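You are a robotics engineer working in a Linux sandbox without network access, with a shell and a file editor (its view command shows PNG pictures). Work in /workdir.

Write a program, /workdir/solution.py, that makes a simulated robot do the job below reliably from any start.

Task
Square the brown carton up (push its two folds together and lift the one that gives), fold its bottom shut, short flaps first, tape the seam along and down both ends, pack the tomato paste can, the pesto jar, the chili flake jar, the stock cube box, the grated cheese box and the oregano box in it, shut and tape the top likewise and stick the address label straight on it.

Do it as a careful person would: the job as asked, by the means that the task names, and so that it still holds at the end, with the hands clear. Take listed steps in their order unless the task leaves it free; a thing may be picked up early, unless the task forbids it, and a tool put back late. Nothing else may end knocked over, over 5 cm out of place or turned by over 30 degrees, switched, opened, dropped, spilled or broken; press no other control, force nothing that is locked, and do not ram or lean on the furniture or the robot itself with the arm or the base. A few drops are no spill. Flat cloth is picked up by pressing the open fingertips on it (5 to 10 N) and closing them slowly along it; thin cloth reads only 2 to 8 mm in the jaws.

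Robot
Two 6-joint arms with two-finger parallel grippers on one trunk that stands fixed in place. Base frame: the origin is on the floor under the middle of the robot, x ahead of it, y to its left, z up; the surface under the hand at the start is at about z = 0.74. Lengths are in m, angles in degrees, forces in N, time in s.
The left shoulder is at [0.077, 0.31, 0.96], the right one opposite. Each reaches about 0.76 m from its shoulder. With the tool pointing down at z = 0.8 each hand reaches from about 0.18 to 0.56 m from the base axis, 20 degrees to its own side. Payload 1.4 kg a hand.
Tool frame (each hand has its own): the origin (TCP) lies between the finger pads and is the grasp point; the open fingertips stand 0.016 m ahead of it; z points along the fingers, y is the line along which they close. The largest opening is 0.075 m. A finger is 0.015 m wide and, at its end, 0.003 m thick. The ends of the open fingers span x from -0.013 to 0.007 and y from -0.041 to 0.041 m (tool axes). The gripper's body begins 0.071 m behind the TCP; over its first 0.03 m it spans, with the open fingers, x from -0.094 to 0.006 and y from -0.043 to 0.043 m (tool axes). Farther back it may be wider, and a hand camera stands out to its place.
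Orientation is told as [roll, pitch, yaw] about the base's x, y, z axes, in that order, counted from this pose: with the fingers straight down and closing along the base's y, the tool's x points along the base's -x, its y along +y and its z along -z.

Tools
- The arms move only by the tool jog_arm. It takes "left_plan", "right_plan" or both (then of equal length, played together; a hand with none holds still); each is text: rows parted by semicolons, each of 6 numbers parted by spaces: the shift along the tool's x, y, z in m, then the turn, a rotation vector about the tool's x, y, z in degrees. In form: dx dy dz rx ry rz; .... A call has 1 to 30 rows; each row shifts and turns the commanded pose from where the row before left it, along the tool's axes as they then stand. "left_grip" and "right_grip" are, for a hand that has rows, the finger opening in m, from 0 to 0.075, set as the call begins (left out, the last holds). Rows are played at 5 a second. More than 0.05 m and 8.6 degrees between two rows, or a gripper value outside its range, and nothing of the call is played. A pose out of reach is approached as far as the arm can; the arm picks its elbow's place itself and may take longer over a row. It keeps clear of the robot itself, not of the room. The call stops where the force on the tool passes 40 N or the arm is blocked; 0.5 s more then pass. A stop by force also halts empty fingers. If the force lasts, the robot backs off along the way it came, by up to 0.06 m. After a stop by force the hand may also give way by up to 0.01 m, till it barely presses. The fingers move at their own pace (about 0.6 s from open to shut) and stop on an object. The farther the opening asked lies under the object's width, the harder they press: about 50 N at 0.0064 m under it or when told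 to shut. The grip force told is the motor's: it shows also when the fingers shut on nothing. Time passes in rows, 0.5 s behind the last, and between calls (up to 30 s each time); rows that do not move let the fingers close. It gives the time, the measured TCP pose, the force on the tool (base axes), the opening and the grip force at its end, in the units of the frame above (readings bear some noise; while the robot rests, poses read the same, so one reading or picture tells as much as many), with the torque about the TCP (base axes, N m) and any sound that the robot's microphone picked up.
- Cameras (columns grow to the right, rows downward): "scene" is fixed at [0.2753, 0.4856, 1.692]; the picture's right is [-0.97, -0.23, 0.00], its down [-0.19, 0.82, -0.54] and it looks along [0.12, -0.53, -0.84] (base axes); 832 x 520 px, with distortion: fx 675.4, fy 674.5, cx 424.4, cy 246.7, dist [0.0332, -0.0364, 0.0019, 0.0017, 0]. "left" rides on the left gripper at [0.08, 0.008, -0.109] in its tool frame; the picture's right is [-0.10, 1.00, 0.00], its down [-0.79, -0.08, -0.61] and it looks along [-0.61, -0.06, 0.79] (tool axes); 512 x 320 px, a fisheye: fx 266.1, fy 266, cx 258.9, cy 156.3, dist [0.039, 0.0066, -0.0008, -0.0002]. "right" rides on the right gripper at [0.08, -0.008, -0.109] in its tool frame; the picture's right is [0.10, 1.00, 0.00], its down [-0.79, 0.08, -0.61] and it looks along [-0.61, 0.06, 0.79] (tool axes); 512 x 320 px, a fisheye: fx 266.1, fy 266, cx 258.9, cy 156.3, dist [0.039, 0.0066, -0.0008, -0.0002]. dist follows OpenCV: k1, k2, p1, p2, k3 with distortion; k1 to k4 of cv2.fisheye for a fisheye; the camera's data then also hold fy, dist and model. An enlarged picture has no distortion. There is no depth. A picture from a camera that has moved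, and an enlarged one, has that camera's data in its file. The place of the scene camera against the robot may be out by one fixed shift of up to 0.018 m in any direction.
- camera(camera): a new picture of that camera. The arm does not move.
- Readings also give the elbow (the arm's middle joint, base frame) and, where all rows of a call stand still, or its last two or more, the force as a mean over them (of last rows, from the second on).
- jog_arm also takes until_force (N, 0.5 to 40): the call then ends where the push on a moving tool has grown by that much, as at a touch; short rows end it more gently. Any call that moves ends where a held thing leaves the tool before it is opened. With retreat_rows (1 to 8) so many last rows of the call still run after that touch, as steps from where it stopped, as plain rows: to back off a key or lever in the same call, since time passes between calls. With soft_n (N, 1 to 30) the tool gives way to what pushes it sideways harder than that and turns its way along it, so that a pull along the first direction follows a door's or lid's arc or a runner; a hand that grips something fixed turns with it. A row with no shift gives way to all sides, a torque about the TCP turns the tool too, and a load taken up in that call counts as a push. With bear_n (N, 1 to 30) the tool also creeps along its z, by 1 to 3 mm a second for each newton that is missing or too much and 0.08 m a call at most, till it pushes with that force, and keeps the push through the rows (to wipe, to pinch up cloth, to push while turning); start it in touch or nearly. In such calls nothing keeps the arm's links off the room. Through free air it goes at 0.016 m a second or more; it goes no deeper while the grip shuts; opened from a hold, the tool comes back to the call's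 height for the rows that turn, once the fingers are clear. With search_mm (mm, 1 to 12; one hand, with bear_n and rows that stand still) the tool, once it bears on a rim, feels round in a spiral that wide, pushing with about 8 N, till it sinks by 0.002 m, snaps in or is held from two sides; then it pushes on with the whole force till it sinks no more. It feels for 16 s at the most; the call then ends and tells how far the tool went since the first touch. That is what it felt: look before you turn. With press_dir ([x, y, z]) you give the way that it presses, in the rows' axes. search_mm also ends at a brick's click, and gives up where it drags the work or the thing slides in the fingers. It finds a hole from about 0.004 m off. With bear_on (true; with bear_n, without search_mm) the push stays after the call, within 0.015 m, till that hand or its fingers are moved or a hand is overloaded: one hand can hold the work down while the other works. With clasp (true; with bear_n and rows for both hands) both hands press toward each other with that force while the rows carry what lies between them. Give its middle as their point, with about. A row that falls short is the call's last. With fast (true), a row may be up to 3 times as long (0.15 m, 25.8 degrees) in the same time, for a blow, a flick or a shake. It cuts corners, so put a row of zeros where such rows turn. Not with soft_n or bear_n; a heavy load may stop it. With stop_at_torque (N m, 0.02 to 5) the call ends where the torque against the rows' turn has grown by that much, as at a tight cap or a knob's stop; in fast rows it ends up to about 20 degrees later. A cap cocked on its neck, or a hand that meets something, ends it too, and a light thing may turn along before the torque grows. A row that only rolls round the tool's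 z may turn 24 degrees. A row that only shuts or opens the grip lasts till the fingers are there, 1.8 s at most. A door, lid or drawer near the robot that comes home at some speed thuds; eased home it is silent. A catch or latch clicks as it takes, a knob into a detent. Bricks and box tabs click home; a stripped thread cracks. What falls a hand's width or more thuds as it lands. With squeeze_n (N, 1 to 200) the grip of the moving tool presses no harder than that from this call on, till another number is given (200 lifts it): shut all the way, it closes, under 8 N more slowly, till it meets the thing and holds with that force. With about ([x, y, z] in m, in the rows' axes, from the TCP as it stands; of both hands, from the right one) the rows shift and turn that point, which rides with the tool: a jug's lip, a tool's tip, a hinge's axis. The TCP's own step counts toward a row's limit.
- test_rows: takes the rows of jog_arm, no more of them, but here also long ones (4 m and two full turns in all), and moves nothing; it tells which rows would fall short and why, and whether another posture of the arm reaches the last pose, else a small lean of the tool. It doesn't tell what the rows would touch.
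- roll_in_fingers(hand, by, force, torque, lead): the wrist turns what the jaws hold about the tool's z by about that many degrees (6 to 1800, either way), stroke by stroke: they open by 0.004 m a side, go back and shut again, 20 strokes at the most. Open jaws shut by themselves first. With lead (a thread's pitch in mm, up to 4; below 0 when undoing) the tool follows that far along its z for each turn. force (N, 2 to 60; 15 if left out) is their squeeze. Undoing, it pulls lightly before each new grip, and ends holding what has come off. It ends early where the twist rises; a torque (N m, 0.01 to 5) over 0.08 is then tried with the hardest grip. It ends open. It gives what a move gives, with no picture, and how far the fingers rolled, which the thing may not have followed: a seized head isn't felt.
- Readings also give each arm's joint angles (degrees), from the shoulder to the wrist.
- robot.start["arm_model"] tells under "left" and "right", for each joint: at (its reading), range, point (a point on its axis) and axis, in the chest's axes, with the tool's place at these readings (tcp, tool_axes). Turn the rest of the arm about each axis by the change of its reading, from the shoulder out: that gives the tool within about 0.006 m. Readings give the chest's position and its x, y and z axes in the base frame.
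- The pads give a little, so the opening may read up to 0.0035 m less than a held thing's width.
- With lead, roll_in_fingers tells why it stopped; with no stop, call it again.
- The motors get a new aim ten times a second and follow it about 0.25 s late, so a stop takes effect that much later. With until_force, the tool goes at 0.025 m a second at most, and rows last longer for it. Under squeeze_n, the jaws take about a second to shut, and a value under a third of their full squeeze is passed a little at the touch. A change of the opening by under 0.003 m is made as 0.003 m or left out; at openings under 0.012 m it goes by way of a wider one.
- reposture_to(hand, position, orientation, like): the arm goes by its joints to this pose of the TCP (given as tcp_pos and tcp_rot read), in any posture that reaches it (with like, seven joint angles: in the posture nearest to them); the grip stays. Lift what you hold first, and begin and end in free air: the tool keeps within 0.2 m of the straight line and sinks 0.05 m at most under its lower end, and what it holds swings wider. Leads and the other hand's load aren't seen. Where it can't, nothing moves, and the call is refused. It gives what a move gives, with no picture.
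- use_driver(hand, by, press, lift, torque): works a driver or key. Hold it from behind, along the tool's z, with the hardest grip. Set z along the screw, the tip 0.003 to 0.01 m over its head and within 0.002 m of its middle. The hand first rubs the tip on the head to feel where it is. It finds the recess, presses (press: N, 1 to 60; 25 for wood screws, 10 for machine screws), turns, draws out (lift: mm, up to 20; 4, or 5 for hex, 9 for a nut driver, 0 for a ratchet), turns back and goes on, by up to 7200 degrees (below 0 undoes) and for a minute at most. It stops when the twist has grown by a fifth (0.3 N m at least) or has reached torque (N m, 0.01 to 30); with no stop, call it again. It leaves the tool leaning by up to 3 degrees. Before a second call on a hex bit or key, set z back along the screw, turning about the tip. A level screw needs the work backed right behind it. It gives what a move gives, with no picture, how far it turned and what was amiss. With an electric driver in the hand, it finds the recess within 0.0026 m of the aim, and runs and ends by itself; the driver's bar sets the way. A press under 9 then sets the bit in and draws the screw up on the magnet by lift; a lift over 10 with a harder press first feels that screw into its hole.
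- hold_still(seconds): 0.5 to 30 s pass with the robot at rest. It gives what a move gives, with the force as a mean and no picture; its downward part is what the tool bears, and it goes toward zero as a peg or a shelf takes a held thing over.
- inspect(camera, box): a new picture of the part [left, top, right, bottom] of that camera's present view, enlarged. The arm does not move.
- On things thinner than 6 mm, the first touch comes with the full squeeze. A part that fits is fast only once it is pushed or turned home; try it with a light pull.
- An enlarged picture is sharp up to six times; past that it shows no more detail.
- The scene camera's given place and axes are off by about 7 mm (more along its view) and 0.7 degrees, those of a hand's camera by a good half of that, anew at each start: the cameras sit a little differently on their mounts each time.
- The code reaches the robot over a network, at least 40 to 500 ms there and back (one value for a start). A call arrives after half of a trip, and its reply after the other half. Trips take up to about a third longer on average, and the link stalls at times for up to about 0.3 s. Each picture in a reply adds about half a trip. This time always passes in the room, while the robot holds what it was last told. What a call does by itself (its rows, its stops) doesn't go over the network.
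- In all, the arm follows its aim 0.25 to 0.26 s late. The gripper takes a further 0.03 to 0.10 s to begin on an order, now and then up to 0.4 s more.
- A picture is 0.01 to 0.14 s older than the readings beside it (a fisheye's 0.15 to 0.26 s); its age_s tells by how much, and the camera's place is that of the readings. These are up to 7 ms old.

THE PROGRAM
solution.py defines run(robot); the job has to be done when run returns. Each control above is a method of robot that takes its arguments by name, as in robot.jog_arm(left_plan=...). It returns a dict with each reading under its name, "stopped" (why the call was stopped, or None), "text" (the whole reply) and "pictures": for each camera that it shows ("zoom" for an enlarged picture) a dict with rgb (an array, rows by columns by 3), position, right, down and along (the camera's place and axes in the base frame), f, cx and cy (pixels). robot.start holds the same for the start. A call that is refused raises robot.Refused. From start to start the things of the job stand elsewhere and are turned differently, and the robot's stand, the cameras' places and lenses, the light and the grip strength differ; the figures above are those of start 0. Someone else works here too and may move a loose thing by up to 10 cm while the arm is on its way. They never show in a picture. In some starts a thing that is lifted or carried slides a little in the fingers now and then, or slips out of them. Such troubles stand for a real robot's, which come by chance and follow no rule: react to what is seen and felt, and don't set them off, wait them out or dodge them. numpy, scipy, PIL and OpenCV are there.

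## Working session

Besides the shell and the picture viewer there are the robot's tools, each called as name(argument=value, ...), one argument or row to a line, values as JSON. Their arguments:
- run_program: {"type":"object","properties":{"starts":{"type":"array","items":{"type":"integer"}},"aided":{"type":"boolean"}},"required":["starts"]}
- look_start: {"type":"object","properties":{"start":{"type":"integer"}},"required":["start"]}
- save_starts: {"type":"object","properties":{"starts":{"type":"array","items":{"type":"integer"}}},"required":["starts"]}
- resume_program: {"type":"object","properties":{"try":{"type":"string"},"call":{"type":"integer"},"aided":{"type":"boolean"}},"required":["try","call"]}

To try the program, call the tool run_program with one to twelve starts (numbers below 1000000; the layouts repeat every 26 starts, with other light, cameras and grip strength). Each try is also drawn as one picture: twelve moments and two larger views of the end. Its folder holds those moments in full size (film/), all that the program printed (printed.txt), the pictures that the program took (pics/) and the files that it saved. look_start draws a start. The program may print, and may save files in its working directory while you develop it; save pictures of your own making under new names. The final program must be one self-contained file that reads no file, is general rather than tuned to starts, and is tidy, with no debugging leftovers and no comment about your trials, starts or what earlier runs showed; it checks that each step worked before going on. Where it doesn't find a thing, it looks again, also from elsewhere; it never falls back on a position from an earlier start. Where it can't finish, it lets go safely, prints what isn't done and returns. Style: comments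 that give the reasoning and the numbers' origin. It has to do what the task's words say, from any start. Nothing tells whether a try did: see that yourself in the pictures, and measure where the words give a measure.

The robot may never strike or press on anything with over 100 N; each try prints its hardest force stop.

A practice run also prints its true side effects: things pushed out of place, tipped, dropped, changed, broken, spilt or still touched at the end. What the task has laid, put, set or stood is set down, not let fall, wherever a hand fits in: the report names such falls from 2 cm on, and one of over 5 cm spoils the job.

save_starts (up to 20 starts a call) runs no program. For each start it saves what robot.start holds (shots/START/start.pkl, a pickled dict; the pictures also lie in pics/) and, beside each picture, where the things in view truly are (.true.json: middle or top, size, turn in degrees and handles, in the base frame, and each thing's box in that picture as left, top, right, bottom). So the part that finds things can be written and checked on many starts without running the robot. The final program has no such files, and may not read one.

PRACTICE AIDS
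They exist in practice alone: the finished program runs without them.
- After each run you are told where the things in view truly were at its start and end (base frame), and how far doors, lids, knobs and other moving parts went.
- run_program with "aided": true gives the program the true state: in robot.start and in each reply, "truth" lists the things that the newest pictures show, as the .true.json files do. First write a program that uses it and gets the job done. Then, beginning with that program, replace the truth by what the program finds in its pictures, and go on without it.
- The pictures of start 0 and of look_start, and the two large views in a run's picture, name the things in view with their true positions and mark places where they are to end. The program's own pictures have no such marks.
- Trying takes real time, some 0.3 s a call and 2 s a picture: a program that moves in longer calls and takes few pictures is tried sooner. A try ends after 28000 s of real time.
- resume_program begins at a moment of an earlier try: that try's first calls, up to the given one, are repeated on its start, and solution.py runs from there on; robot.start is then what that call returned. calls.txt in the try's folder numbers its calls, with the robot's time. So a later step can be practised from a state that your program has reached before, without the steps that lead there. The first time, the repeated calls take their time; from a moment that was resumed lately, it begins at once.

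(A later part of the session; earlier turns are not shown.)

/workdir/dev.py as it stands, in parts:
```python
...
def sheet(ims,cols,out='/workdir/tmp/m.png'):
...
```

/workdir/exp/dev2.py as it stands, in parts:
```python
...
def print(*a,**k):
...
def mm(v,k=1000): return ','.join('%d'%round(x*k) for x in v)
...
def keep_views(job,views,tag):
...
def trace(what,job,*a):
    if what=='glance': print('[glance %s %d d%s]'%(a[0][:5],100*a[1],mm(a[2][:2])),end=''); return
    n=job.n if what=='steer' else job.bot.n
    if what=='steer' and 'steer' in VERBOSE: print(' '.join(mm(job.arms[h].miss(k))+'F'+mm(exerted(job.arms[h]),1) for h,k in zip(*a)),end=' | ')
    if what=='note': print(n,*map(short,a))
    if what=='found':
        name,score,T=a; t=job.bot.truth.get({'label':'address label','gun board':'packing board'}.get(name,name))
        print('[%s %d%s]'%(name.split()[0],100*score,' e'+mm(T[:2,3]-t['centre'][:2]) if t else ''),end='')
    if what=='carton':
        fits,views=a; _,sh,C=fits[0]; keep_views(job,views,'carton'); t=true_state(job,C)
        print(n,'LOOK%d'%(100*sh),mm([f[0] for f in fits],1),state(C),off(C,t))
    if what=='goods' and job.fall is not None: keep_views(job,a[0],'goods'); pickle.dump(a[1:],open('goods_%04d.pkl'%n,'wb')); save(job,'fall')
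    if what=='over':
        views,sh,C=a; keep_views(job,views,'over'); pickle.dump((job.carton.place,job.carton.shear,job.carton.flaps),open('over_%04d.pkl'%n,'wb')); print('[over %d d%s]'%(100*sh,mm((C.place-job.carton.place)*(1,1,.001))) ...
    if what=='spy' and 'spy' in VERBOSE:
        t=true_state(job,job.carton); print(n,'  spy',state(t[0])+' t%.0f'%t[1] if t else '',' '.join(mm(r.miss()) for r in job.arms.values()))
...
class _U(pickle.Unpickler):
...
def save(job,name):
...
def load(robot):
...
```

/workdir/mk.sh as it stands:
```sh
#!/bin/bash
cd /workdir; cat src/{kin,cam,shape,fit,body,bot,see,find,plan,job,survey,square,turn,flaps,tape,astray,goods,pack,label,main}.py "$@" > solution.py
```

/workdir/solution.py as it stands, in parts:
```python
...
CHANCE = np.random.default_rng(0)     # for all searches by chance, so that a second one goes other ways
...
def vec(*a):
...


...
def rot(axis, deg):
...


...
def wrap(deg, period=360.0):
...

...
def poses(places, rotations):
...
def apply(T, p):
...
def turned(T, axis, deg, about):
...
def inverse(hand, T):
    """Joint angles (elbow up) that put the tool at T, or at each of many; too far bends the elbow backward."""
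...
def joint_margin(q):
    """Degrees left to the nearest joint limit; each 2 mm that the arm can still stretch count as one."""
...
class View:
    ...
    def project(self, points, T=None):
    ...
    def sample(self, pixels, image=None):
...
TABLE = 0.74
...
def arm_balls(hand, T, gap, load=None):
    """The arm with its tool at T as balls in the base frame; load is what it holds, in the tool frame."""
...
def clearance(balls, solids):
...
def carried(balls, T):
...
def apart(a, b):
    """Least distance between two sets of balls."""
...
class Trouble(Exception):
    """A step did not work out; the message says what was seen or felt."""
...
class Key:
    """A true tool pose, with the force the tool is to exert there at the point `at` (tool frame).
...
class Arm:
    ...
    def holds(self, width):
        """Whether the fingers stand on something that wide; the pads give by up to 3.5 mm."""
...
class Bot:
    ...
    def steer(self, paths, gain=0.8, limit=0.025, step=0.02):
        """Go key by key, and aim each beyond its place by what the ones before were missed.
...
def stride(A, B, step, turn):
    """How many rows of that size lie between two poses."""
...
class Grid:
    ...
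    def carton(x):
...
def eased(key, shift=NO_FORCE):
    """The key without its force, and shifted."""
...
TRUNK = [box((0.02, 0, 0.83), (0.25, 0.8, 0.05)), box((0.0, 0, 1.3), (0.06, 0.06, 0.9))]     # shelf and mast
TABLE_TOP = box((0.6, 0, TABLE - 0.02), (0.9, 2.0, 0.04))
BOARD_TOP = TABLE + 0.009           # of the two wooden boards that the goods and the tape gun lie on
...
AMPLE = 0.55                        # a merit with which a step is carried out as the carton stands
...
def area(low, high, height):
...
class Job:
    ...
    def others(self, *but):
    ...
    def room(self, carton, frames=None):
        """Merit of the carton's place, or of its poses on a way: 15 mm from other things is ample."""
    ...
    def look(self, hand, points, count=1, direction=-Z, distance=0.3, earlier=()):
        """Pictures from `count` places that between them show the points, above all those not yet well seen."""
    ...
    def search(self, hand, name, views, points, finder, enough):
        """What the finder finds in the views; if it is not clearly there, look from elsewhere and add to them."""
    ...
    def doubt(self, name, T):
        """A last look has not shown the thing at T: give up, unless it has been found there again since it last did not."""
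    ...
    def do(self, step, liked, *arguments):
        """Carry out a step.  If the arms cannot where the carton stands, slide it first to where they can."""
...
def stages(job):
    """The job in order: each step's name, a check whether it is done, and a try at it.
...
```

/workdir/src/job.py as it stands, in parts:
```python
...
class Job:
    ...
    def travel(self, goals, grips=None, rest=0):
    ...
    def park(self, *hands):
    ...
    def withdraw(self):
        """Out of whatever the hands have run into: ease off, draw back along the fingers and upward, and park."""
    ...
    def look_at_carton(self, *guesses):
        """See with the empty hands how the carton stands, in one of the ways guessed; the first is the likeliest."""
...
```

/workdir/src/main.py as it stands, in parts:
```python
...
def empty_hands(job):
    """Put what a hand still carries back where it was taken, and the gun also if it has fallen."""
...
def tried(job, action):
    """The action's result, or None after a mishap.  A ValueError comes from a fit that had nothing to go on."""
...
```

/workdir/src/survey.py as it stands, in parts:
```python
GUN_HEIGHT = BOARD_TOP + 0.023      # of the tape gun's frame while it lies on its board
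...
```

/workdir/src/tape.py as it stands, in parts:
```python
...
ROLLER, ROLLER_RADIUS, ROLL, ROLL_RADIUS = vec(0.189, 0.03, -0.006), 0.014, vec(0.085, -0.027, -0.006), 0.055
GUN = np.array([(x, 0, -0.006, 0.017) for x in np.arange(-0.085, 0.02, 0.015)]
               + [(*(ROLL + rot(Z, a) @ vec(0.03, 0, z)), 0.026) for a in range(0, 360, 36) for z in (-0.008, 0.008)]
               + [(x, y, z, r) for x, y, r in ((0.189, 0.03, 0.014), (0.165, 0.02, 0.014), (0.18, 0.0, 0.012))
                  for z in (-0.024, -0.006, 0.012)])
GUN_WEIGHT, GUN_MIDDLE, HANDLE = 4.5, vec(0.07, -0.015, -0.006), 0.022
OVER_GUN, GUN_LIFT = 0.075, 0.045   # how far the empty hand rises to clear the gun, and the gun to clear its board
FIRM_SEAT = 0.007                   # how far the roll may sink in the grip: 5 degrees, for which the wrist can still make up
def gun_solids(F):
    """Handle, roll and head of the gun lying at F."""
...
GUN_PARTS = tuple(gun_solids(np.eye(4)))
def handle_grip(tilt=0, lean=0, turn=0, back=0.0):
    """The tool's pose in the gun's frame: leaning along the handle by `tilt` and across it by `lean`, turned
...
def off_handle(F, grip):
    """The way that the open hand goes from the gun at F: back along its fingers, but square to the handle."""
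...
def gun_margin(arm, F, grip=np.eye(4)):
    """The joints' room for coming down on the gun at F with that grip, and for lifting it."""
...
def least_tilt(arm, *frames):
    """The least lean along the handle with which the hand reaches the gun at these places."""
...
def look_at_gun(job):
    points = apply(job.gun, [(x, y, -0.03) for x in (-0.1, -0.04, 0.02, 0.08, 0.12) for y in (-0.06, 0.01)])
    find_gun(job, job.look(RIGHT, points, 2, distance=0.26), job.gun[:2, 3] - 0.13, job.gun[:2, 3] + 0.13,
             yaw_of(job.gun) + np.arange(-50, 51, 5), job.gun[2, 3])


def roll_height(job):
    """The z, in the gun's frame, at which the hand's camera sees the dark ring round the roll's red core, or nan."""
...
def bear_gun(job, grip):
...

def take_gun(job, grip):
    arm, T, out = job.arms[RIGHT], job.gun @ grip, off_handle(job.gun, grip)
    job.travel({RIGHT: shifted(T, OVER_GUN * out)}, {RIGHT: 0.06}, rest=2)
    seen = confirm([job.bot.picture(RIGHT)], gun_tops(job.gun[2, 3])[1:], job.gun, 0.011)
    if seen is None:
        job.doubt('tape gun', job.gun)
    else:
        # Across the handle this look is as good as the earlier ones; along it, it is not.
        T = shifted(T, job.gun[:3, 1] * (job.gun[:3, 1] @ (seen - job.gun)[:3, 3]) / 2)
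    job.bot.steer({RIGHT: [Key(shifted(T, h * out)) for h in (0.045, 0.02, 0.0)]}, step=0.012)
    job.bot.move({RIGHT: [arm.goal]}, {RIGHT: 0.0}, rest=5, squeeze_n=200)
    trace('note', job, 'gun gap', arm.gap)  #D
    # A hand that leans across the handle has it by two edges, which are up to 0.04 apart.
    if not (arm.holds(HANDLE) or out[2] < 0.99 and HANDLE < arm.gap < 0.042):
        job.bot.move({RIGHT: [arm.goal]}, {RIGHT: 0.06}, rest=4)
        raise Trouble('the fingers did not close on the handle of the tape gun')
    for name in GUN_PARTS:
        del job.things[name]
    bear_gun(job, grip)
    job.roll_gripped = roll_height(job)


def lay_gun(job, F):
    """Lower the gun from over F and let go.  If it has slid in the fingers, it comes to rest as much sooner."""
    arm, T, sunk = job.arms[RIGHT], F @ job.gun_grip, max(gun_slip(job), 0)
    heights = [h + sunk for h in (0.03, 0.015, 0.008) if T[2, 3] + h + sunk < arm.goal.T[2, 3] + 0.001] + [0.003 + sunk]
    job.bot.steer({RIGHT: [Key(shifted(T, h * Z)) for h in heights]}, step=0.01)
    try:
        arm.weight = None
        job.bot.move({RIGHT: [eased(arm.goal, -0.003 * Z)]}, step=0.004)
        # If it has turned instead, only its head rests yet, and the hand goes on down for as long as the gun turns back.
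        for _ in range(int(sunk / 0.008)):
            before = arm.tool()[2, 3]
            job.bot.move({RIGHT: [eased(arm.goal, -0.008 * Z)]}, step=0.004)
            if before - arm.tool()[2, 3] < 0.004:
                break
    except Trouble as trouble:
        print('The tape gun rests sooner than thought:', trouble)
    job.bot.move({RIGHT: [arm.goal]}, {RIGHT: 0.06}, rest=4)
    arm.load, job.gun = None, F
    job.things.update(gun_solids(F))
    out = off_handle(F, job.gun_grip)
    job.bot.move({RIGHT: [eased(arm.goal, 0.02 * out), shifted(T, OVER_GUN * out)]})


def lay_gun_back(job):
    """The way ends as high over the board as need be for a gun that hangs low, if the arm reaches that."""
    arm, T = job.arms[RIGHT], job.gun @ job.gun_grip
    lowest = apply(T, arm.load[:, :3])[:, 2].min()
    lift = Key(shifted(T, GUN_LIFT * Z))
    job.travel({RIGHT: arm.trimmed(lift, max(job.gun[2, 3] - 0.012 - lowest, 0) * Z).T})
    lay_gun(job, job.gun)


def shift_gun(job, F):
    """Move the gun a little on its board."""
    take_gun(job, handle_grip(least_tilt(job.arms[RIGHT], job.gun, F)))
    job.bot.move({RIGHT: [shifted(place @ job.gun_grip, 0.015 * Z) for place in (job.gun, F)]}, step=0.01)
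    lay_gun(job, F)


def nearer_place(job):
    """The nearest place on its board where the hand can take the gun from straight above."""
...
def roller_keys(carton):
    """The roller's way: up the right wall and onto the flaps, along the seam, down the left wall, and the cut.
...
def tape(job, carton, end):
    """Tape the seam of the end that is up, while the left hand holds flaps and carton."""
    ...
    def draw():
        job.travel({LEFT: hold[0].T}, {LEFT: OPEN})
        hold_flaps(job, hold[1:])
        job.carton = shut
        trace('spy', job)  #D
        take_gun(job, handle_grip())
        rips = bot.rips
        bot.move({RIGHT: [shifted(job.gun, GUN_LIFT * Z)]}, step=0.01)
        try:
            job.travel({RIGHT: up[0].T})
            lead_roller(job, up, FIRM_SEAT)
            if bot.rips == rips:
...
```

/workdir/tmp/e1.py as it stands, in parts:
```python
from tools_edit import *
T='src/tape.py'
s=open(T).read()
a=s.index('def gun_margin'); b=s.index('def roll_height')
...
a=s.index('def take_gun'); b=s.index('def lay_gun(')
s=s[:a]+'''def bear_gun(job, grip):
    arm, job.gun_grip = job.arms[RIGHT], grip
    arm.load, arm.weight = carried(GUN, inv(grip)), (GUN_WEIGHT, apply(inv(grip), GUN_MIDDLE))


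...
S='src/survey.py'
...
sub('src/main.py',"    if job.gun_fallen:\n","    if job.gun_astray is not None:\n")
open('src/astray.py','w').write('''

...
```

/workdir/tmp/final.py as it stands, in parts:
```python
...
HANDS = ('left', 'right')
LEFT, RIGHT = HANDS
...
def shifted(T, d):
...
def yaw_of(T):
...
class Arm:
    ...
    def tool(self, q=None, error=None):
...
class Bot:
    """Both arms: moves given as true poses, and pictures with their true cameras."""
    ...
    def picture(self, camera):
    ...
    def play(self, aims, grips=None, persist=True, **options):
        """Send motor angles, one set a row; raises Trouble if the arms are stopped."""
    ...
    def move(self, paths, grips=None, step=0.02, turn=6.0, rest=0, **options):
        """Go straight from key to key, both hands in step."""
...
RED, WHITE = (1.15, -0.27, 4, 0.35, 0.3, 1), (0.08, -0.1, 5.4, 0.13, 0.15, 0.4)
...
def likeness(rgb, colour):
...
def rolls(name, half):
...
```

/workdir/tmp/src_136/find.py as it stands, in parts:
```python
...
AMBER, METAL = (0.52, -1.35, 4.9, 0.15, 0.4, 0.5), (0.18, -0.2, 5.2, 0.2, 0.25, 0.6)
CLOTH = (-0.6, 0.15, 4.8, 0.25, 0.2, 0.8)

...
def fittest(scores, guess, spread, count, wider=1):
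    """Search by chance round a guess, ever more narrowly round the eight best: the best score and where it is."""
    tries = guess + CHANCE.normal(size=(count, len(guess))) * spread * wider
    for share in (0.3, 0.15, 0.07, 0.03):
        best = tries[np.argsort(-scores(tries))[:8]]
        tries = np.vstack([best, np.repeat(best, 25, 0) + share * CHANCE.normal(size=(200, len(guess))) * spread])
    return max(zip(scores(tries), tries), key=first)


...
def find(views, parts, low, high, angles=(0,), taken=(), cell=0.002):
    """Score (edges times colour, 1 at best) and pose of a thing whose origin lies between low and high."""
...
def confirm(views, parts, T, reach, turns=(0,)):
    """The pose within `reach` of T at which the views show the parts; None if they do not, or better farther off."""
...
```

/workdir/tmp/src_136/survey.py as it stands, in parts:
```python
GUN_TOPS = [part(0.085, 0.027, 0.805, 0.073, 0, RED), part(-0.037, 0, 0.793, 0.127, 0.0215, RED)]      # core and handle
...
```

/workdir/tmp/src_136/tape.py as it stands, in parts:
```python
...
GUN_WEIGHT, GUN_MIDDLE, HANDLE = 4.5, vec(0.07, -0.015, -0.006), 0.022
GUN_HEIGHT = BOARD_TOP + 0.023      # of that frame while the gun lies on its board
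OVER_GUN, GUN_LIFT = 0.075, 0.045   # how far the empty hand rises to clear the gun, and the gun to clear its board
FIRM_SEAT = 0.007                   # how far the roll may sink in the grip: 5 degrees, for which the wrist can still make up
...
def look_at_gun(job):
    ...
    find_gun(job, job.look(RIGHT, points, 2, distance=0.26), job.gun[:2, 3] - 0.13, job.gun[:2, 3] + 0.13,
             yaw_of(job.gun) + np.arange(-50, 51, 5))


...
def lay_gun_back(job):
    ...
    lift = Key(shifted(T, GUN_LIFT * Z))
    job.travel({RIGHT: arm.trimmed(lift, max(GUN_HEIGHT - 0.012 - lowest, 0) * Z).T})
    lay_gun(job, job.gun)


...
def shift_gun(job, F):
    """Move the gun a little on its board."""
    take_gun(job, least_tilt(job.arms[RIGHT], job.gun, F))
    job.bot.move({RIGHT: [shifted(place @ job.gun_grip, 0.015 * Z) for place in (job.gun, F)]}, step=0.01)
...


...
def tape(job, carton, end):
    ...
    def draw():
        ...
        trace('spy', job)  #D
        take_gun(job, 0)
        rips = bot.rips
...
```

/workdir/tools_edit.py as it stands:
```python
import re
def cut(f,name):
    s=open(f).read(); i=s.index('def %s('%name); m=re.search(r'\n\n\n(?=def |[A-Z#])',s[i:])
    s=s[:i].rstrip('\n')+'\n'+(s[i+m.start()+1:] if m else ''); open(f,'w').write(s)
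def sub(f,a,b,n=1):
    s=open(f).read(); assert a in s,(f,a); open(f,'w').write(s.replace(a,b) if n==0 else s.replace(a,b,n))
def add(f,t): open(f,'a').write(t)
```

```bash
cd /workdir && cat > exp/t3.py <<'EOF'
@guarded
def run(robot):
    job=load(robot); job.__dict__.pop('gun_fallen',0); bot=job.bot; right=job.arms[RIGHT]
    rng=np.random.default_rng(len(glob_runs()))
    for k in range(4):
        look_at_gun(job)
        if least_tilt(right,job.gun): job.gun_home=job.gun if job.gun_home is None else job.gun_home; shift_gun(job,nearer_place(job)); look_at_gun(job)
        job.park(*HANDS); take_gun(job,handle_grip())
        bot.move({RIGHT:[shifted(job.gun,GUN_LIFT*Z)]},step=0.01)
        T=roller_keys(job.carton)[0][0].T
        share=rng.uniform(0.6,0.9); play=Bot.play
        def p(self,aims,grips=None,**o):
            Bot.play=play; q=aims[RIGHT]; i=int(len(q)*share)
            play(self,{RIGHT:q[:i]}); print('DROP',share,mm(right.tool()[:3,3])); play(self,{RIGHT:q[i:]},{RIGHT:0.03})
        Bot.play=p
        try: job.travel({RIGHT:T})
        except Trouble as t: print(t)
        job.withdraw(); job.look_at_carton(); bot.picture('scene'); save(job,'fallen')
        for j in range(2):
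            if tried(job,lambda: empty_hands(job) or True): break
            job.withdraw(); job.look_at_carton()
        else: return
        job.park(*HANDS); bot.picture('scene'); print('BACK',job.gun[:3,3],yaw_of(job.gun),bot.now.get('red tape gun',{}).get('centre'))
def glob_runs():
    import glob; return glob.glob('/workdir/runs/*')
EOF
./mk.sh exp/dev2.py exp/t3.py; grep "== 5" runs/139*/out.txt
```

```text
runs/139_start284/out.txt:== 5 fold the long bottom flaps: call 191 t 402 cpu 41
runs/139_start319/out.txt:== 5 fold the long bottom flaps: call 181 t 390 cpu 42
```

resume_program(
  try="139_start319",
  call=181,
  aided=true,
)

```text
start 319: the program ran to its end; ended at 598 s after 108 calls; force stops 0; side effects: none; picture: runs/142_start319/film.png
truly, at the start (base frame, m): brown carton middle [0.451, -0.115, 0.742], turned -85.0 degrees; tomato paste can middle [0.545, 0.136, 0.78], turned 83.0 degrees; brown carton inside top [0.407, -0.119, 0.828], turned -85.0 degrees; pesto jar middle [0.447, 0.14, 0.782], turned 88.0 degrees; chili flake jar middle [0.349, 0.143, 0.784], turned 93.0 degrees; stock cube box middle [0.548, 0.236, 0.764], turned 87.0 degrees; grated cheese box middle [0.45, 0.24, 0.778], turned 92.0 degrees; oregano box middle [0.352, 0.243, 0.774], turned 86.0 degrees; address label middle [0.608, -0.493, 0.815], turned -89.0 degrees; brown carton front bottom flap middle [0.357, -0.123, 0.742], turned to 0.0 degrees (shut 90.0, open 0.0); brown carton left bottom flap middle [0.358, -0.088, 0.749], turned to 0.0 degrees (shut 90.0, open 0.0); brown carton back bottom flap middle [0.373, -0.293, 0.752], turned to 0.0 degrees (shut 90.0, open 0.0); brown carton left wall middle [0.448, -0.08, 0.749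], turned to 2.0 degrees (shut 90.0, open 0.0); brown carton back wall middle [0.467, -0.284, 0.752], turned to 178.0 degrees (shut 90.0, open 0.0); brown carton left top flap middle [0.537, -0.072, 0.749], turned to 0.0 degrees (shut 90.0, open 0.0); brown carton front top flap middle [0.544, -0.106, 0.742], turned to 0.0 degrees (shut 90.0, open 0.0)
truly, at the end (base frame, m): brown carton middle [0.382, -0.155, 0.876], turned -52.0 degrees; tomato paste can middle [0.545, 0.136, 0.78], turned 83.0 degrees; brown carton inside top [0.451, -0.102, 0.921], turned -52.0 degrees; pesto jar middle [0.447, 0.14, 0.782], turned 88.0 degrees; chili flake jar middle [0.349, 0.143, 0.784], turned 93.0 degrees; stock cube box middle [0.548, 0.236, 0.764], turned 87.0 degrees; grated cheese box middle [0.45, 0.24, 0.778], turned 92.0 degrees; oregano box middle [0.352, 0.243, 0.774], turned 86.0 degrees; address label middle [0.608, -0.493, 0.815], turned -89.0 degrees; brown carton front bottom flap middle [0.41, -0.134, 0.953], turned to 52.9 degrees (shut 90.0, open 0.0); brown carton back bottom flap middle [0.495, -0.073, 0.953], turned to 52.8 degrees (shut 90.0, open 0.0); brown carton left bottom flap middle [0.403, -0.042, 0.923], turned to 90.3 degrees (shut 90.0, open 0.0); brown carton left wall middle [0.378, -0.007, 0.876], turned to 88.3 degrees (shut 90.0, open 0.0); brown carton back wall middle [0.523, -0.052, 0.876], turned to 91.7 degrees (shut 90.0, open 0.0); brown carton right bottom flap middle [0.502, -0.165, 0.924], turned to 88.7 degrees (shut 90.0, open 0.0); brown carton front top flap middle [0.382, -0.155, 0.783], turned to -0.1 degrees (shut 90.0, open 0.0)
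truly, parts that move: brown carton front bottom flap turns from 90 (shut) to 0 (open) degrees: 0 at the start, 0 to 90.3 on the way, 52.9 at the end; brown carton left bottom flap turns from 90 (shut) to 0 (open) degrees: 0 at the start, -0.4 to 149.7 on the way, 90.3 at the end; brown carton back bottom flap turns from 90 (shut) to 0 (open) degrees: 0 at the start, 0 to 90.3 on the way, 52.8 at the end; brown carton left wall turns from 90 (shut) to 0 (open) degrees: 2 at the start, 2 to 135.1 on the way, 88.3 at the end; brown carton back wall turns from 90 (shut) to 0 (open) degrees: 178 at the start, 45 to 178 on the way, 91.7 at the end; brown carton left top flap turns from 90 (shut) to 0 (open) degrees: 0 at the start, 0 to 0.1 on the way, 0.1 at the end; brown carton front top flap turns from 90 (shut) to 0 (open) degrees: 0 at the start, -3.8 to 6.7 on the way, -0.1 at the end; brown carton back top flap turns from 90 (shut) to 0 (open) degrees: 0 at the start, 0 to 6.4 on the way, 1.4 at the end
```

```bash
cd /workdir && cat runs/142*/out.txt | cut -c1-300; cat > scenes.py <<'EOF'
from dev import *
fs=[f for r in sys.argv[1:] for f in sorted(glob.glob('/workdir/runs/%s_*/pics/*_scene.png'%r))]
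print([f.split('/')[-1] for f in fs])
sheet([cv2.resize(np.array(Image.open(f).convert('RGB')),(416,260),interpolation=cv2.INTER_AREA) for f in fs],3)
EOF
export PYTHONPATH=$PYTHONPATH:/workdir; python3 scenes.py 142
```

```text
resume 139_start319/ck_389.70_0.3469.pkl 0.69
[tape 76][glance 74 74 d0,-2]191 gun gap 0.0218
[glance gun 0 d0,0][tape 75][glance 75 75 d0,0]212 gun gap 0.0218
DROP 0.8466235125187466 622,-343,1095
<216 thud>   BUMP 214 brown carton 17 travel<run<run<<module>
229 LOOK84 82,82 k1 455,-102,38 sh88 52,89,54,91/-1,0,1,-2 
== fallen: call 230 t 476 cpu 4
[tape 25][tape 29][tape 15][tape 18][tape 19]Backing off: the tape gun is not to be seen
262 LOOK91 149,149 k1 454,-102,38 sh88 52,88,54,91/-0,-0,0,-2 
[tape 18][tape 18][tape 18][tape 18]Backing off: the tape gun is not to be seen
289 LOOK86 126,126 k1 454,-103,38 sh88 52,86,54,91/-2,0,0,-1 
['270_scene.png', '271_scene.png', '305_scene.png']
```

```bash
cd /workdir && export PYTHONPATH=$PYTHONPATH:/workdir && python3 -c "
from dev import *
fs=sorted(glob.glob('/workdir/runs/142_start319/pics/*_right.png'))
fs=[f for f in fs if int(f.split('/')[-1][:3])>270]
sheet([cv2.resize(np.array(Image.open('/workdir/runs/142_start319/pics/270_scene.png').convert('RGB'))[:260,200:616],(416,260))]+[cv2.resize(np.array(Image.open(f).convert('RGB')),(416,260)) for f in fs[:5]],3)"
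```

```text
(no output)
```

View /workdir/tmp/m.png

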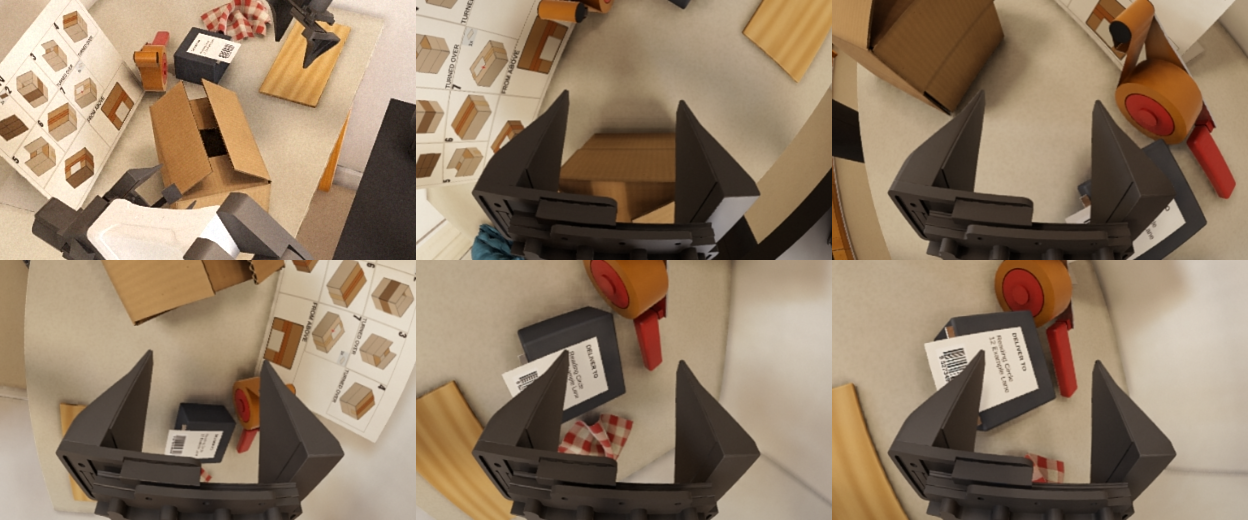

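```bash
cd /workdir && cat src/cam.py; sed -n 1,22p src/kin.py; sed -n 70,83p src/kin.py; export PYTHONPATH=$PYTHONPATH:/workdir && python3 -c "
from dev import *
fs=sorted(glob.glob('/workdir/runs/142_start319/pics/*_right.png'))
fs=[f for f in fs if int(f.split('/')[-1][:3])>270]
g=sorted(glob.glob('/workdir/runs/140_start319/pics/*_right.png'))
ims=[]
TAPE=(0.62,-1.15,4.5,0.17,0.35,0.9)
for f in [fs[1],fs[4],g[6]]:
    im=cv2.GaussianBlur(np.array(Image.open(f).convert('RGB')).astype(np.float32),(0,0),.7)
    r,t=likeness(im,RED),likeness(im,TAPE)
    ims+=[im.astype(np.uint8),(np.dstack([r,t,0*r])*255).astype(np.uint8)]
    if f==fs[1]:
        for p in [(410,90),(440,120),(385,140),(480,200),(470,170),(372,20),(100,50),(160,90),(60,30)]:
            l=np.log(im[p[1],p[0]]+8); print(p,np.round([l[0]-l[1],l[2]-l[1],l[1]],2))
sheet([cv2.resize(i,(384,240)) for i in ims],2)"
```

```text
class View:
    """One picture with its camera model; T is the camera's pose (right, down, along) in the base frame."""

    def __init__(self, pic, gains=1.0):
        self.rgb = np.clip(np.rint(pic['rgb'] * gains), 0, 255).astype(np.uint8)
        self.smooth = cv2.GaussianBlur(self.rgb.astype(np.float32), (0, 0), 0.7)
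        self.h, self.w = self.rgb.shape[:2]
        U, _, Vt = np.linalg.svd(np.column_stack([pic['right'], pic['down'], pic['along']]))
        self.T = pose(pic['position'], U @ Vt)
        self.f = vec(pic['f'], pic.get('fy', pic['f']))
        self.c = vec(pic['cx'], pic['cy'])
        self.hidden, self.screens = np.zeros((self.h, self.w), np.uint8), []       # what blocks the sight: pixels, boxes
        self.model = pic.get('model')
        self.dist = np.asarray(pic.get('dist', np.zeros(5)), float)

    def _distort(self, xy):
        if self.model != 'radial':
            return xy
        k1, k2, p1, p2, k3 = self.dist
        x, y = xy[..., 0], xy[..., 1]
        r2 = np.minimum(x * x + y * y, 1.2)
        k = 1 + r2 * (k1 + r2 * (k2 + r2 * k3))
        return np.stack([x * k + 2 * p1 * x * y + p2 * (r2 + 2 * x * x),
                         y * k + p1 * (r2 + 2 * y * y) + 2 * p2 * x * y], -1)

    def _bend(self, angle):
        a2 = angle * angle
        k = self.dist
        return 1 + a2 * (k[0] + a2 * (k[1] + a2 * (k[2] + a2 * k[3])))

    def project(self, points, T=None):
        p = apply(inv(self.T if T is None else T), points)
        if self.model == 'fisheye':
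            r = np.maximum(np.hypot(p[..., 0], p[..., 1]), 1e-9)
            angle = np.minimum(np.arctan2(r, p[..., 2]), 1.8)
            xy = p[..., :2] * (angle * self._bend(angle) / r)[..., None]
        else:
            xy = self._distort(p[..., :2] / np.maximum(p[..., 2:], 1e-3))
        return xy * self.f + self.c

    def rays(self, pixels, T=None):
        seen = (np.asarray(pixels, float) - self.c) / self.f
        if self.model == 'fisheye':
            r = np.maximum(np.linalg.norm(seen, axis=-1), 1e-9)
            angle = r
            for _ in range(8):
                angle = r / self._bend(angle)
            d = np.concatenate([seen * (np.sin(angle) / r)[..., None], np.cos(angle)[..., None]], -1)
        else:
            xy = seen
            for _ in range(8):
                xy = xy + seen - self._distort(xy)
            d = unit(np.concatenate([xy, np.ones_like(xy[..., :1])], -1))
        return d @ (self.T if T is None else T)[:3, :3].T

    def inside(self, pixels, border=0):
        u, v = pixels[..., 0], pixels[..., 1]
        return (u >= border) & (v >= border) & (u <= self.w - 1 - border) & (v <= self.h - 1 - border)

    def sample(self, pixels, image=None):
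        m = np.asarray(pixels, np.float32)
        return cv2.remap(self.rgb if image is None else image, m[..., 0], m[..., 1], cv2.INTER_LINEAR)

    def hide(self, balls):
        """Mark the pixels that these balls (the robot) may cover."""
        local = apply(inv(self.T), balls[:, :3])
        distance = np.linalg.norm(local, axis=1)
        seen = (local[:, 2] > 0.3 * distance) & (distance > balls[:, 3] + 0.06)
        for p, r, d in zip(self.project(balls[seen, :3]), balls[seen, 3], distance[seen]):
            cv2.circle(self.hidden, (int(p[0]), int(p[1])), int(self.f[0] * (r + 0.007) / d), 1, -1)

    def visible(self, pixels):
        u = np.clip(pixels[..., 0], 0, self.w - 1).astype(int)
        v = np.clip(pixels[..., 1], 0, self.h - 1).astype(int)
        return self.inside(pixels, 2) & (self.hidden[v, u] == 0)

    def shows(self, points):
        unscreened = ray_hits(self.T[:3, 3], points.reshape(-1, 3) - self.T[:3, 3], self.screens) > 1
        return self.visible(self.project(points)) & unscreened.reshape(points.shape[:-1])
"""Square up a flat carton, tape its bottom, pack six goods, tape its top and stick the address label on.

The arms are soft and their readings some degrees out, so the program first calibrates both against the flat
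carton's outline, and aims each move beyond its goal by what the expected forces bend the joints.  Every step is
planned for the carton as it was last seen; if the arms cannot do it there, they slide the carton to where they
can.  After each step the hand cameras check what came of it, and a step that has failed is tried anew.

The parts, in order: geometry and kinematics, cameras, models and their fit to pictures, moving the arms,
finding things, planning, and then the steps themselves; stages() at the end lists them.
Lengths are in m, angles in degrees, forces in N.  A pose is a 4 by 4 matrix.  A solid is a pose with half sizes,
a cylinder if the second of them is 0.  A ball is x, y, z and a radius.
"""
import functools
import itertools
import math

import cv2
import numpy as np
from scipy.optimize import least_squares, minimize
from scipy.spatial.distance import cdist
from scipy.spatial.transform import Rotation

def poses(places, rotations):
    T = np.tile(np.eye(4), (len(rotations), 1, 1))
    T[:, :3, 3], T[:, :3, :3] = places, rotations
    return T


def inv(T):
    return pose(-T[:3, :3].T @ T[:3, 3], T[:3, :3].T)


def apply(T, p):
    return np.asarray(p, float) @ T[:3, :3].T + T[:3, 3]


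(410, 90) [ 0.58 -1.04  4.41]
(440, 120) [ 0.53 -0.84  4.55]
(385, 140) [ 1.1  -0.29  3.93]
(480, 200) [ 1.07 -0.23  4.02]
(470, 170) [ 0.19 -0.18  5.07]
(372, 20) [ 0.53 -0.93  4.61]
(100, 50) [ 0.38 -0.59  4.4 ]
(160, 90) [ 0.39 -0.58  4.23]
(60, 30) [ 0.53 -0.53  3.23]
```

View /workdir/tmp/m.png

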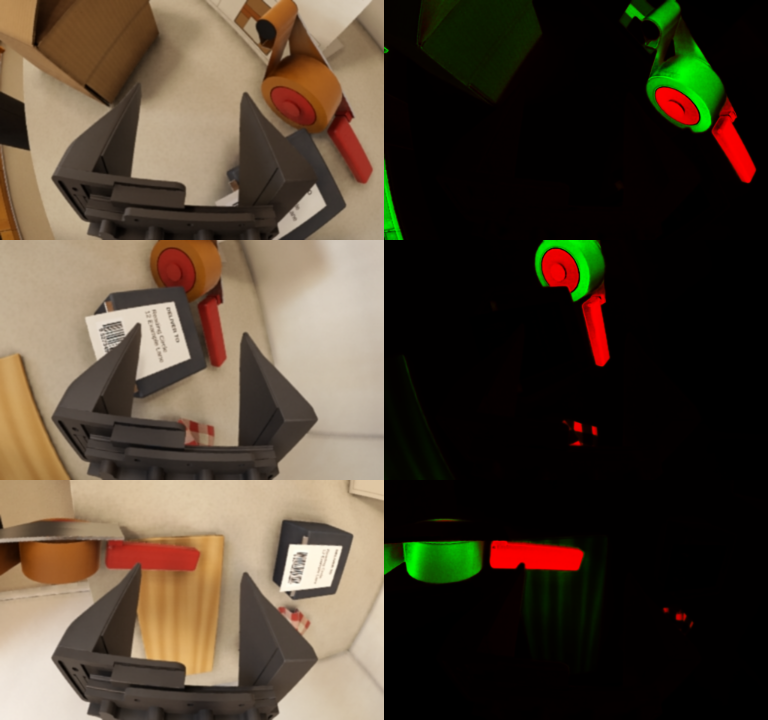

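```bash
cd /workdir && cp tmp/src_136/survey.py src/survey.py && cat > tmp/e2.py <<'EOF'
from tools_edit import *
T='src/tape.py'
sub(T,"yaw_of(job.gun) + np.arange(-50, 51, 5), job.gun[2, 3])","yaw_of(job.gun) + np.arange(-50, 51, 5))")
sub(T,"OVER_GUN, GUN_LIFT =","GUN_HEIGHT = BOARD_TOP + 0.023      # of that frame while the gun lies on its board\nOVER_GUN, GUN_LIFT =")
sub(T,"max(job.gun[2, 3] - 0.012 - lowest, 0)","max(GUN_HEIGHT - 0.012 - lowest, 0)")
s=open(T).read(); a=s.index('def take_gun'); b=s.index('def lay_gun(')
s=s[:a]+'''def grip_gun(job, grip, shift=NO_SHIFT):
    """From over the handle, go down on it and shut the fingers."""
    arm, T, out = job.arms[RIGHT], shifted(job.gun @ grip, shift), off_handle(job.gun, grip)
    job.bot.steer({RIGHT: [Key(shifted(T, h * out)) for h in (0.045, 0.02, 0.0)]}, step=0.012)
    job.bot.move({RIGHT: [arm.goal]}, {RIGHT: 0.0}, rest=5, squeeze_n=200)
    trace('note', job, 'gun gap', arm.gap)  #D
    # A hand that leans across the handle has it by its broad faces or by two edges, which are up to 0.04 apart.
    if not (arm.holds(HANDLE) or abs(grip[1, 1]) < 0.99 and HANDLE < arm.gap < 0.042):
        job.bot.move({RIGHT: [arm.goal]}, {RIGHT: 0.06}, rest=4)
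        raise Trouble('the fingers did not close on the handle of the tape gun')
    for name in GUN_PARTS:
        del job.things[name]
    bear_gun(job, grip)
    job.roll_gripped = roll_height(job)


def take_gun(job, tilt):
    """Grip the handle of the gun on its board from above, the hand leaning along it by `tilt`."""
    grip, across = handle_grip(tilt), job.gun[:3, 1]
    job.travel({RIGHT: shifted(job.gun @ grip, OVER_GUN * Z)}, {RIGHT: 0.06}, rest=2)
    seen = confirm([job.bot.picture(RIGHT)], GUN_TOPS[1:], job.gun, 0.011)
    if seen is None:
        job.doubt('tape gun', job.gun)
    # Across the handle this look is as good as the earlier ones; along it, it is not.
    grip_gun(job, grip, NO_SHIFT if seen is None else across * (across @ (seen - job.gun)[:3, 3]) / 2)


'''+s[b:]
s=s.replace("take_gun(job, handle_grip(least_tilt(job.arms[RIGHT], job.gun, F)))","take_gun(job, least_tilt(job.arms[RIGHT], job.gun, F))").replace("take_gun(job, handle_grip())","take_gun(job, 0)")
open(T,'w').write(s)
sub('src/find.py',"CLOTH = (-0.6, 0.15, 4.8, 0.25, 0.2, 0.8)","CLOTH, TAPE = (-0.6, 0.15, 4.8, 0.25, 0.2, 0.8), (0.6, -1.1, 4.5, 0.15, 0.3, 0.9)")
sub('src/find.py',"size=(count, len(guess))","size=(count, len(spread))")
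sub('src/find.py',"size=(200, len(guess))","size=(200, len(spread))")
open('src/astray.py','w').write('''

def gun_marks():
    """Points in the gun's frame, and how much it speaks for a pose if they look red, or like the tape."""
    def round_handle(y, z):
        return [(x, a * y, ROLL[2] + b * z) for x in np.linspace(-0.094, 0.014, 6) for a in (-1, 1) for b in (-1, 1)]

    def round_roll(radius, depths, angles=range(0, 360, 30)):
        return [ROLL + rot(Z, angle) @ vec(radius, 0, z) for angle in angles for z in depths]

    groups = [(round_handle(0.008, 0.012), 1, 0), (round_handle(0.016, 0.021), -0.4, 0),
              ([(-0.112, y, ROLL[2]) for y in (-0.005, 0.005)], -0.15, 0), (round_roll(0.028, [-0.026]), 0.4, 0),
              (round_roll(0.05, (-0.022, 0.008)), 0, 0.7), (round_roll(0.063, (-0.022, 0.008), range(150, 331, 30)), 0, -0.3)]
    return (np.vstack([points for points, _, _ in groups]),
            np.vstack([np.tile(vec(red, tape) / len(points), (len(points), 1)) for points, red, tape in groups]))


def on_table(states):
    """Frames of the gun for rows of x, y, height over the table, and yaw, pitch and roll from lying as it should."""
    R = Rotation.from_euler('ZYX', states[:, 3:] + (0, 0, 180), degrees=True).as_matrix()
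    lowest = (R[:, 2] @ GUN[:, :3].T - GUN[:, 3]).min(1)
    return poses(np.column_stack([states[:, :2], TABLE + states[:, 2] - lowest]), R)


def find_fallen_gun(views):
    """Score (what the two best views give it) and frame of the gun, on whichever side or edge it has come to rest."""
    (marks, weights), spread = gun_marks(), (0.012, 0.012, 0.008, 10, 10, 20)
    maps = [np.dstack([likeness(view.smooth, colour) for colour in (RED, TAPE)]).astype(np.float32) for view in views]

    def scores(states):
        F = on_table(states)
        points = marks @ F[:, :3, :3].transpose(0, 2, 1) + F[:, None, :3, 3]
        each = [(view.sample(view.project(points), colours) * weights).sum((1, 2)) for view, colours in zip(views, maps)]
        return np.sum(each, 0), np.sort(each, 0)[-2:].mean(0)

    # Each guess puts a red part of the gun where a view shows red.  On its roll the gun is pitched by 22 degrees.
    spots = []
    for view, colours in zip(views, maps):
        rays = view.rays(np.argwhere(colours[..., 0] > 0.6)[:, ::-1])
        spots.append(view.T[:2, 3] + (rays[:, :2] * (TABLE + 0.04 - view.T[2, 3]) / rays[:, 2:])[rays[:, 2] < -0.2])
    spots, count, best = np.vstack(spots), 12000, (0.0, None)
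    for pitch, roll in ((0, 0), (0, 180), (-22, -90), (-6, 90)) if len(spots) else ():
        states = np.tile(vec(0, 0, 0, 0, pitch, roll), (count, 1))
        states[:, 3] = CHANCE.uniform(-180, 180, count)
        red = CHANCE.choice(marks[weights[:, 0] > 0], count)
        states[:, :2] = CHANCE.choice(spots, count) - np.einsum('nij,nj->ni', on_table(states)[:, :2, :3], red)
        _, state = fittest(lambda tries: scores(tries)[0], states, spread, count, 0.5)
        best = max(best, fittest(lambda tries: scores(tries)[0], state, spread, 2000), key=first)
    return (0.0, None) if best[1] is None else (scores(best[1][None])[1][0], on_table(best[1][None])[0])


def grip_merit(F, grip, obstacles, arm):
    """How much room joints and hand have for that grip on the gun at F (1 is ample)."""
    merit, own = gun_margin(arm, F, grip) / 8, list(gun_solids(F).values())[1:]
    for h in (0, 0.04, OVER_GUN) if merit > 0 else ():
        balls = arm_balls(RIGHT, shifted(F @ grip, h * off_handle(F, grip)), 0.06)
        merit = min(merit, clearance(balls, obstacles) / 0.015, clearance(balls, own) / 0.006,
                    1 + clearance(balls, [TABLE_TOP]) / 0.015)
    return merit


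def way_stations(job, obstacles):
    """Costs and frames of the places where the gun can be laid: its own, and those near it that have room."""
    home, costs, frames = job.gun_home, [0.0], [job.gun_home]
    for x, y, turn in itertools.product((-0.04, 0, 0.04), np.arange(0, 0.26, 0.05), range(-180, 180, 15)):
        F = shifted(turned(home, Z, turn, apply(home, ROLL)), (x, y, 0))
        if apply(F, ROLL)[0] > job.table_edge + 0.07 and clearance(carried(GUN, F), obstacles) > 0.02:
            costs.append(0.5 + abs(x) + y + abs(turn) / 120)
            frames.append(F)
    return np.array(costs), np.array(frames)


def way_station(arm, grip, lean, stations, obstacles):
    """Cost and frame of the best of them for that grip.  A hand cannot lean by more than 50 degrees so near the
    table; so a gun that was found on its edge or upside down is set down on a slant, and tips over from there."""
    options = []
    for roll in np.unique(np.clip(lean, -vec(50, 35), vec(50, 35)) - lean):
        D = handle_grip(lean=roll)
        rise = (apply(D, GUN[:, :3])[:, 2] + GUN[:, 3]).max() - (GUN[:, 2] + GUN[:, 3]).max()
        frames = stations[1] @ shifted(D, -rise * Z)
        reached = joint_margin(inverse(RIGHT, frames @ grip)) > 5
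        options += zip(stations[0][reached] + abs(roll) / 25, frames[reached])
    return next(((cost, F) for cost, F in sorted(options, key=first)[:60] if grip_merit(F, grip, obstacles, arm) > AMPLE),
                (np.inf, None))


def bring_gun_nearer(job, carton):
    """Pick up the gun as it lies, and lay it in its place or on the way there."""
    def oddity(stance):
        tilt, lean, turn, back = stance
        return abs(tilt) / 60 + abs(wrap(lean, 90)) / 45 + turn / 900 + 10 * back

    arm, obstacles = job.arms[RIGHT], TRUNK + job.others('gun board', *GUN_PARTS) + carton.panels
    stances = sorted(itertools.product(range(-45, 61, 15), range(-180, 180, 15), (0, 180), (0, 0.03, 0.055)), key=oddity)
    grips, stations = np.array([handle_grip(*stance) for stance in stances]), way_stations(job, obstacles)
    best = (np.inf, 0.0, None, None)
    for i in np.nonzero((joint_margin(inverse(RIGHT, job.gun @ grips)) > 2) & ((job.gun @ grips)[:, 2, 2] < -0.35))[0]:
        merit = min(grip_merit(job.gun, grips[i], obstacles, arm), 1) if oddity(stances[i]) < best[0] else 0
        if merit > 0:
            cost, F = way_station(arm, grips[i], stances[i][1], stations, obstacles)
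            best = min(best, (oddity(stances[i]) + cost + 4 * (1 - merit), merit, stances[i], F), key=first)
    _, merit, stance, station = best
    yield merit
    yield
    trace('note', job, 'grip', stance, merit, 'to', station[:3, 3], yaw_of(station), -station[2, 2])  #D
    grip = handle_grip(*stance)
    job.travel({RIGHT: shifted(job.gun @ grip, OVER_GUN * off_handle(job.gun, grip))}, {RIGHT: 0.06})
    grip_gun(job, grip)
    job.gun, job.gun_astray = station, station[:2, 3]
    job.bot.move({RIGHT: [eased(arm.goal, GUN_LIFT * Z)]}, step=0.01)
    trace('note', job, 'gap lifted', arm.gap)  #D
    lay_gun_back(job)


def retrieve_gun(job):
    """Find the gun that has slipped out of the fingers, and bring it back to its board, if need be by stages."""
    if job.gun_home is None:
        job.gun_home = job.gun
    for _ in range(6):
        views, near = [job.bot.picture('scene')], job.gun_astray
        views += job.look(RIGHT, area(near - 0.15, near + 0.15, TABLE + 0.05), 2)
        F = job.search(RIGHT, 'tape gun', views, area((job.table_edge, -0.7), (job.table_edge + 0.5, 0.1), TABLE + 0.05),
                       lambda: find_fallen_gun(views), 0.45)
        job.gun_astray, points = F[:2, 3], apply(F, GUN[:, :3])
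        views = views[1:] + job.look(RIGHT, points, 2, distance=0.25, earlier=views[1:])
        job.gun = job.search(RIGHT, 'tape gun', views, points, lambda: find_fallen_gun(views), 0.6)
        trace('fallen', job, views)  #D
        job.things.update(gun_solids(job.gun))
        if stride(job.gun, job.gun_home, 0.025, 15) < 1:
            job.gun, job.gun_astray, job.gun_home = job.gun_home, None, None
            return
        job.do(bring_gun_nearer, [(0.42, 0.0, 0)])
    raise Trouble('the tape gun does not get back to its board')
''')
sub('exp/dev2.py',"    if what=='over':","    if what=='fallen': keep_views(job,a[0],'fallen'); print(n,'GUN',mm(job.gun[:3,3]),mm(Rotation.from_matrix(job.gun[:3,:3]@np.diag([1.,-1,-1])).as_euler('ZYX',degrees=True),1))\n    if what=='over':")
EOF
python3 tmp/e2.py && cat > exp/t4.py <<'EOF'
@guarded
def run(robot):
    job=load(robot); bot=job.bot
    if job.gun_astray is None: job.gun_astray=vec(0.6,-0.33)
    for j in range(2):
        if tried(job,lambda: empty_hands(job) or True): break
        job.withdraw(); job.look_at_carton()
    job.park(*HANDS); bot.picture('scene'); print('BACK',job.gun[:3,3],yaw_of(job.gun),bot.now.get('red tape gun',{}).get('centre'))
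EOF
./mk.sh exp/dev2.py exp/t4.py && cat > tmp/t5.py <<'EOF'
import time,glob
exec(open('/workdir/solution.py').read())
import builtins; print=builtins.print
trace=lambda *a:None
f=[f for f in glob.glob('/workdir/runs/142*/ck_*')][0]
import __main__
job=_U(open(f,'rb')).load(); job.gun_home=job.gun
for st in [(0.68,-0.38,0,90,0,0),(0.68,-0.38,0,70,-22,-90),(0.55,-0.33,0,70,0,180),(0.6,-0.3,0,-90,-6,90),(0.42,-0.4,0,200,0,0)]:
    job.gun=on_table(np.array([st],float))[0]; job.things.update(gun_solids(job.gun))
    print(st,apply(job.gun,[ROLL,ROLLER,(-0.1,0,-.006)])[:,2]-TABLE)
    t=time.time(); g=bring_gun_nearer(job,job.carton); m=next(g); L=g.gi_frame.f_locals; S=L['station']
    print('  ',round(m,2),L['stance'],None if S is None else (S[:3,3],round(yaw_of(S)),round(-S[2,2],2)),round(time.time()-t,1))
EOF
python3 tmp/t5.py
```

```text
(0.68, -0.38, 0, 90, 0, 0) [0.034 0.034 0.034]
   0.0 None None 0.3
(0.68, -0.38, 0, 70, -22, -90) [0.056 0.148 0.012]
   0.0 None None 0.3
(0.55, -0.33, 0, 70, 0, 180) [0.034 0.034 0.034]
   1 (15, -180, 0, 0) (array([ 0.403, -0.611,  0.796]), 89, np.float64(-0.64)) 1.9
(0.6, -0.3, 0, -90, -6, 90) [0.062 0.016 0.015]
   0.0 None None 0.4
(0.42, -0.4, 0, 200, 0, 0) [0.034 0.034 0.034]
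   1 (0, 0, 0, 0) (array([ 0.407, -0.611,  0.772]), 89, np.float64(1.0)) 0.1
```

```bash
cd /workdir && python3 - <<'EOF'
from tools_edit import *
sub('src/astray.py','''    for roll in np.unique(np.clip(lean, -vec(50, 35), vec(50, 35)) - lean):
        D = handle_grip(lean=roll)
''','''    rolls = np.unique(np.clip(lean, -vec(50, 35), vec(50, 35)) - lean)
    for roll in rolls[np.abs(rolls) <= 105]:        # from any more it would fall back on its wrong side
        D = handle_grip(lean=roll)
''')
EOF
./mk.sh exp/dev2.py exp/t4.py; python3 tmp/t5.py
```

```text
(0.68, -0.38, 0, 90, 0, 0) [0.034 0.034 0.034]
   0.0 None None 0.3
(0.68, -0.38, 0, 70, -22, -90) [0.056 0.148 0.012]
   0.0 None None 0.3
(0.55, -0.33, 0, 70, 0, 180) [0.034 0.034 0.034]
   0.69 (-15, 120, 0, 0.055) (array([ 0.347, -0.378,  0.823]), 14, np.float64(0.34)) 1.3
(0.6, -0.3, 0, -90, -6, 90) [0.062 0.016 0.015]
   0.0 None None 0.5
(0.42, -0.4, 0, 200, 0, 0) [0.034 0.034 0.034]
   1 (0, 0, 0, 0) (array([ 0.407, -0.611,  0.772]), 89, np.float64(1.0)) 0.1
```

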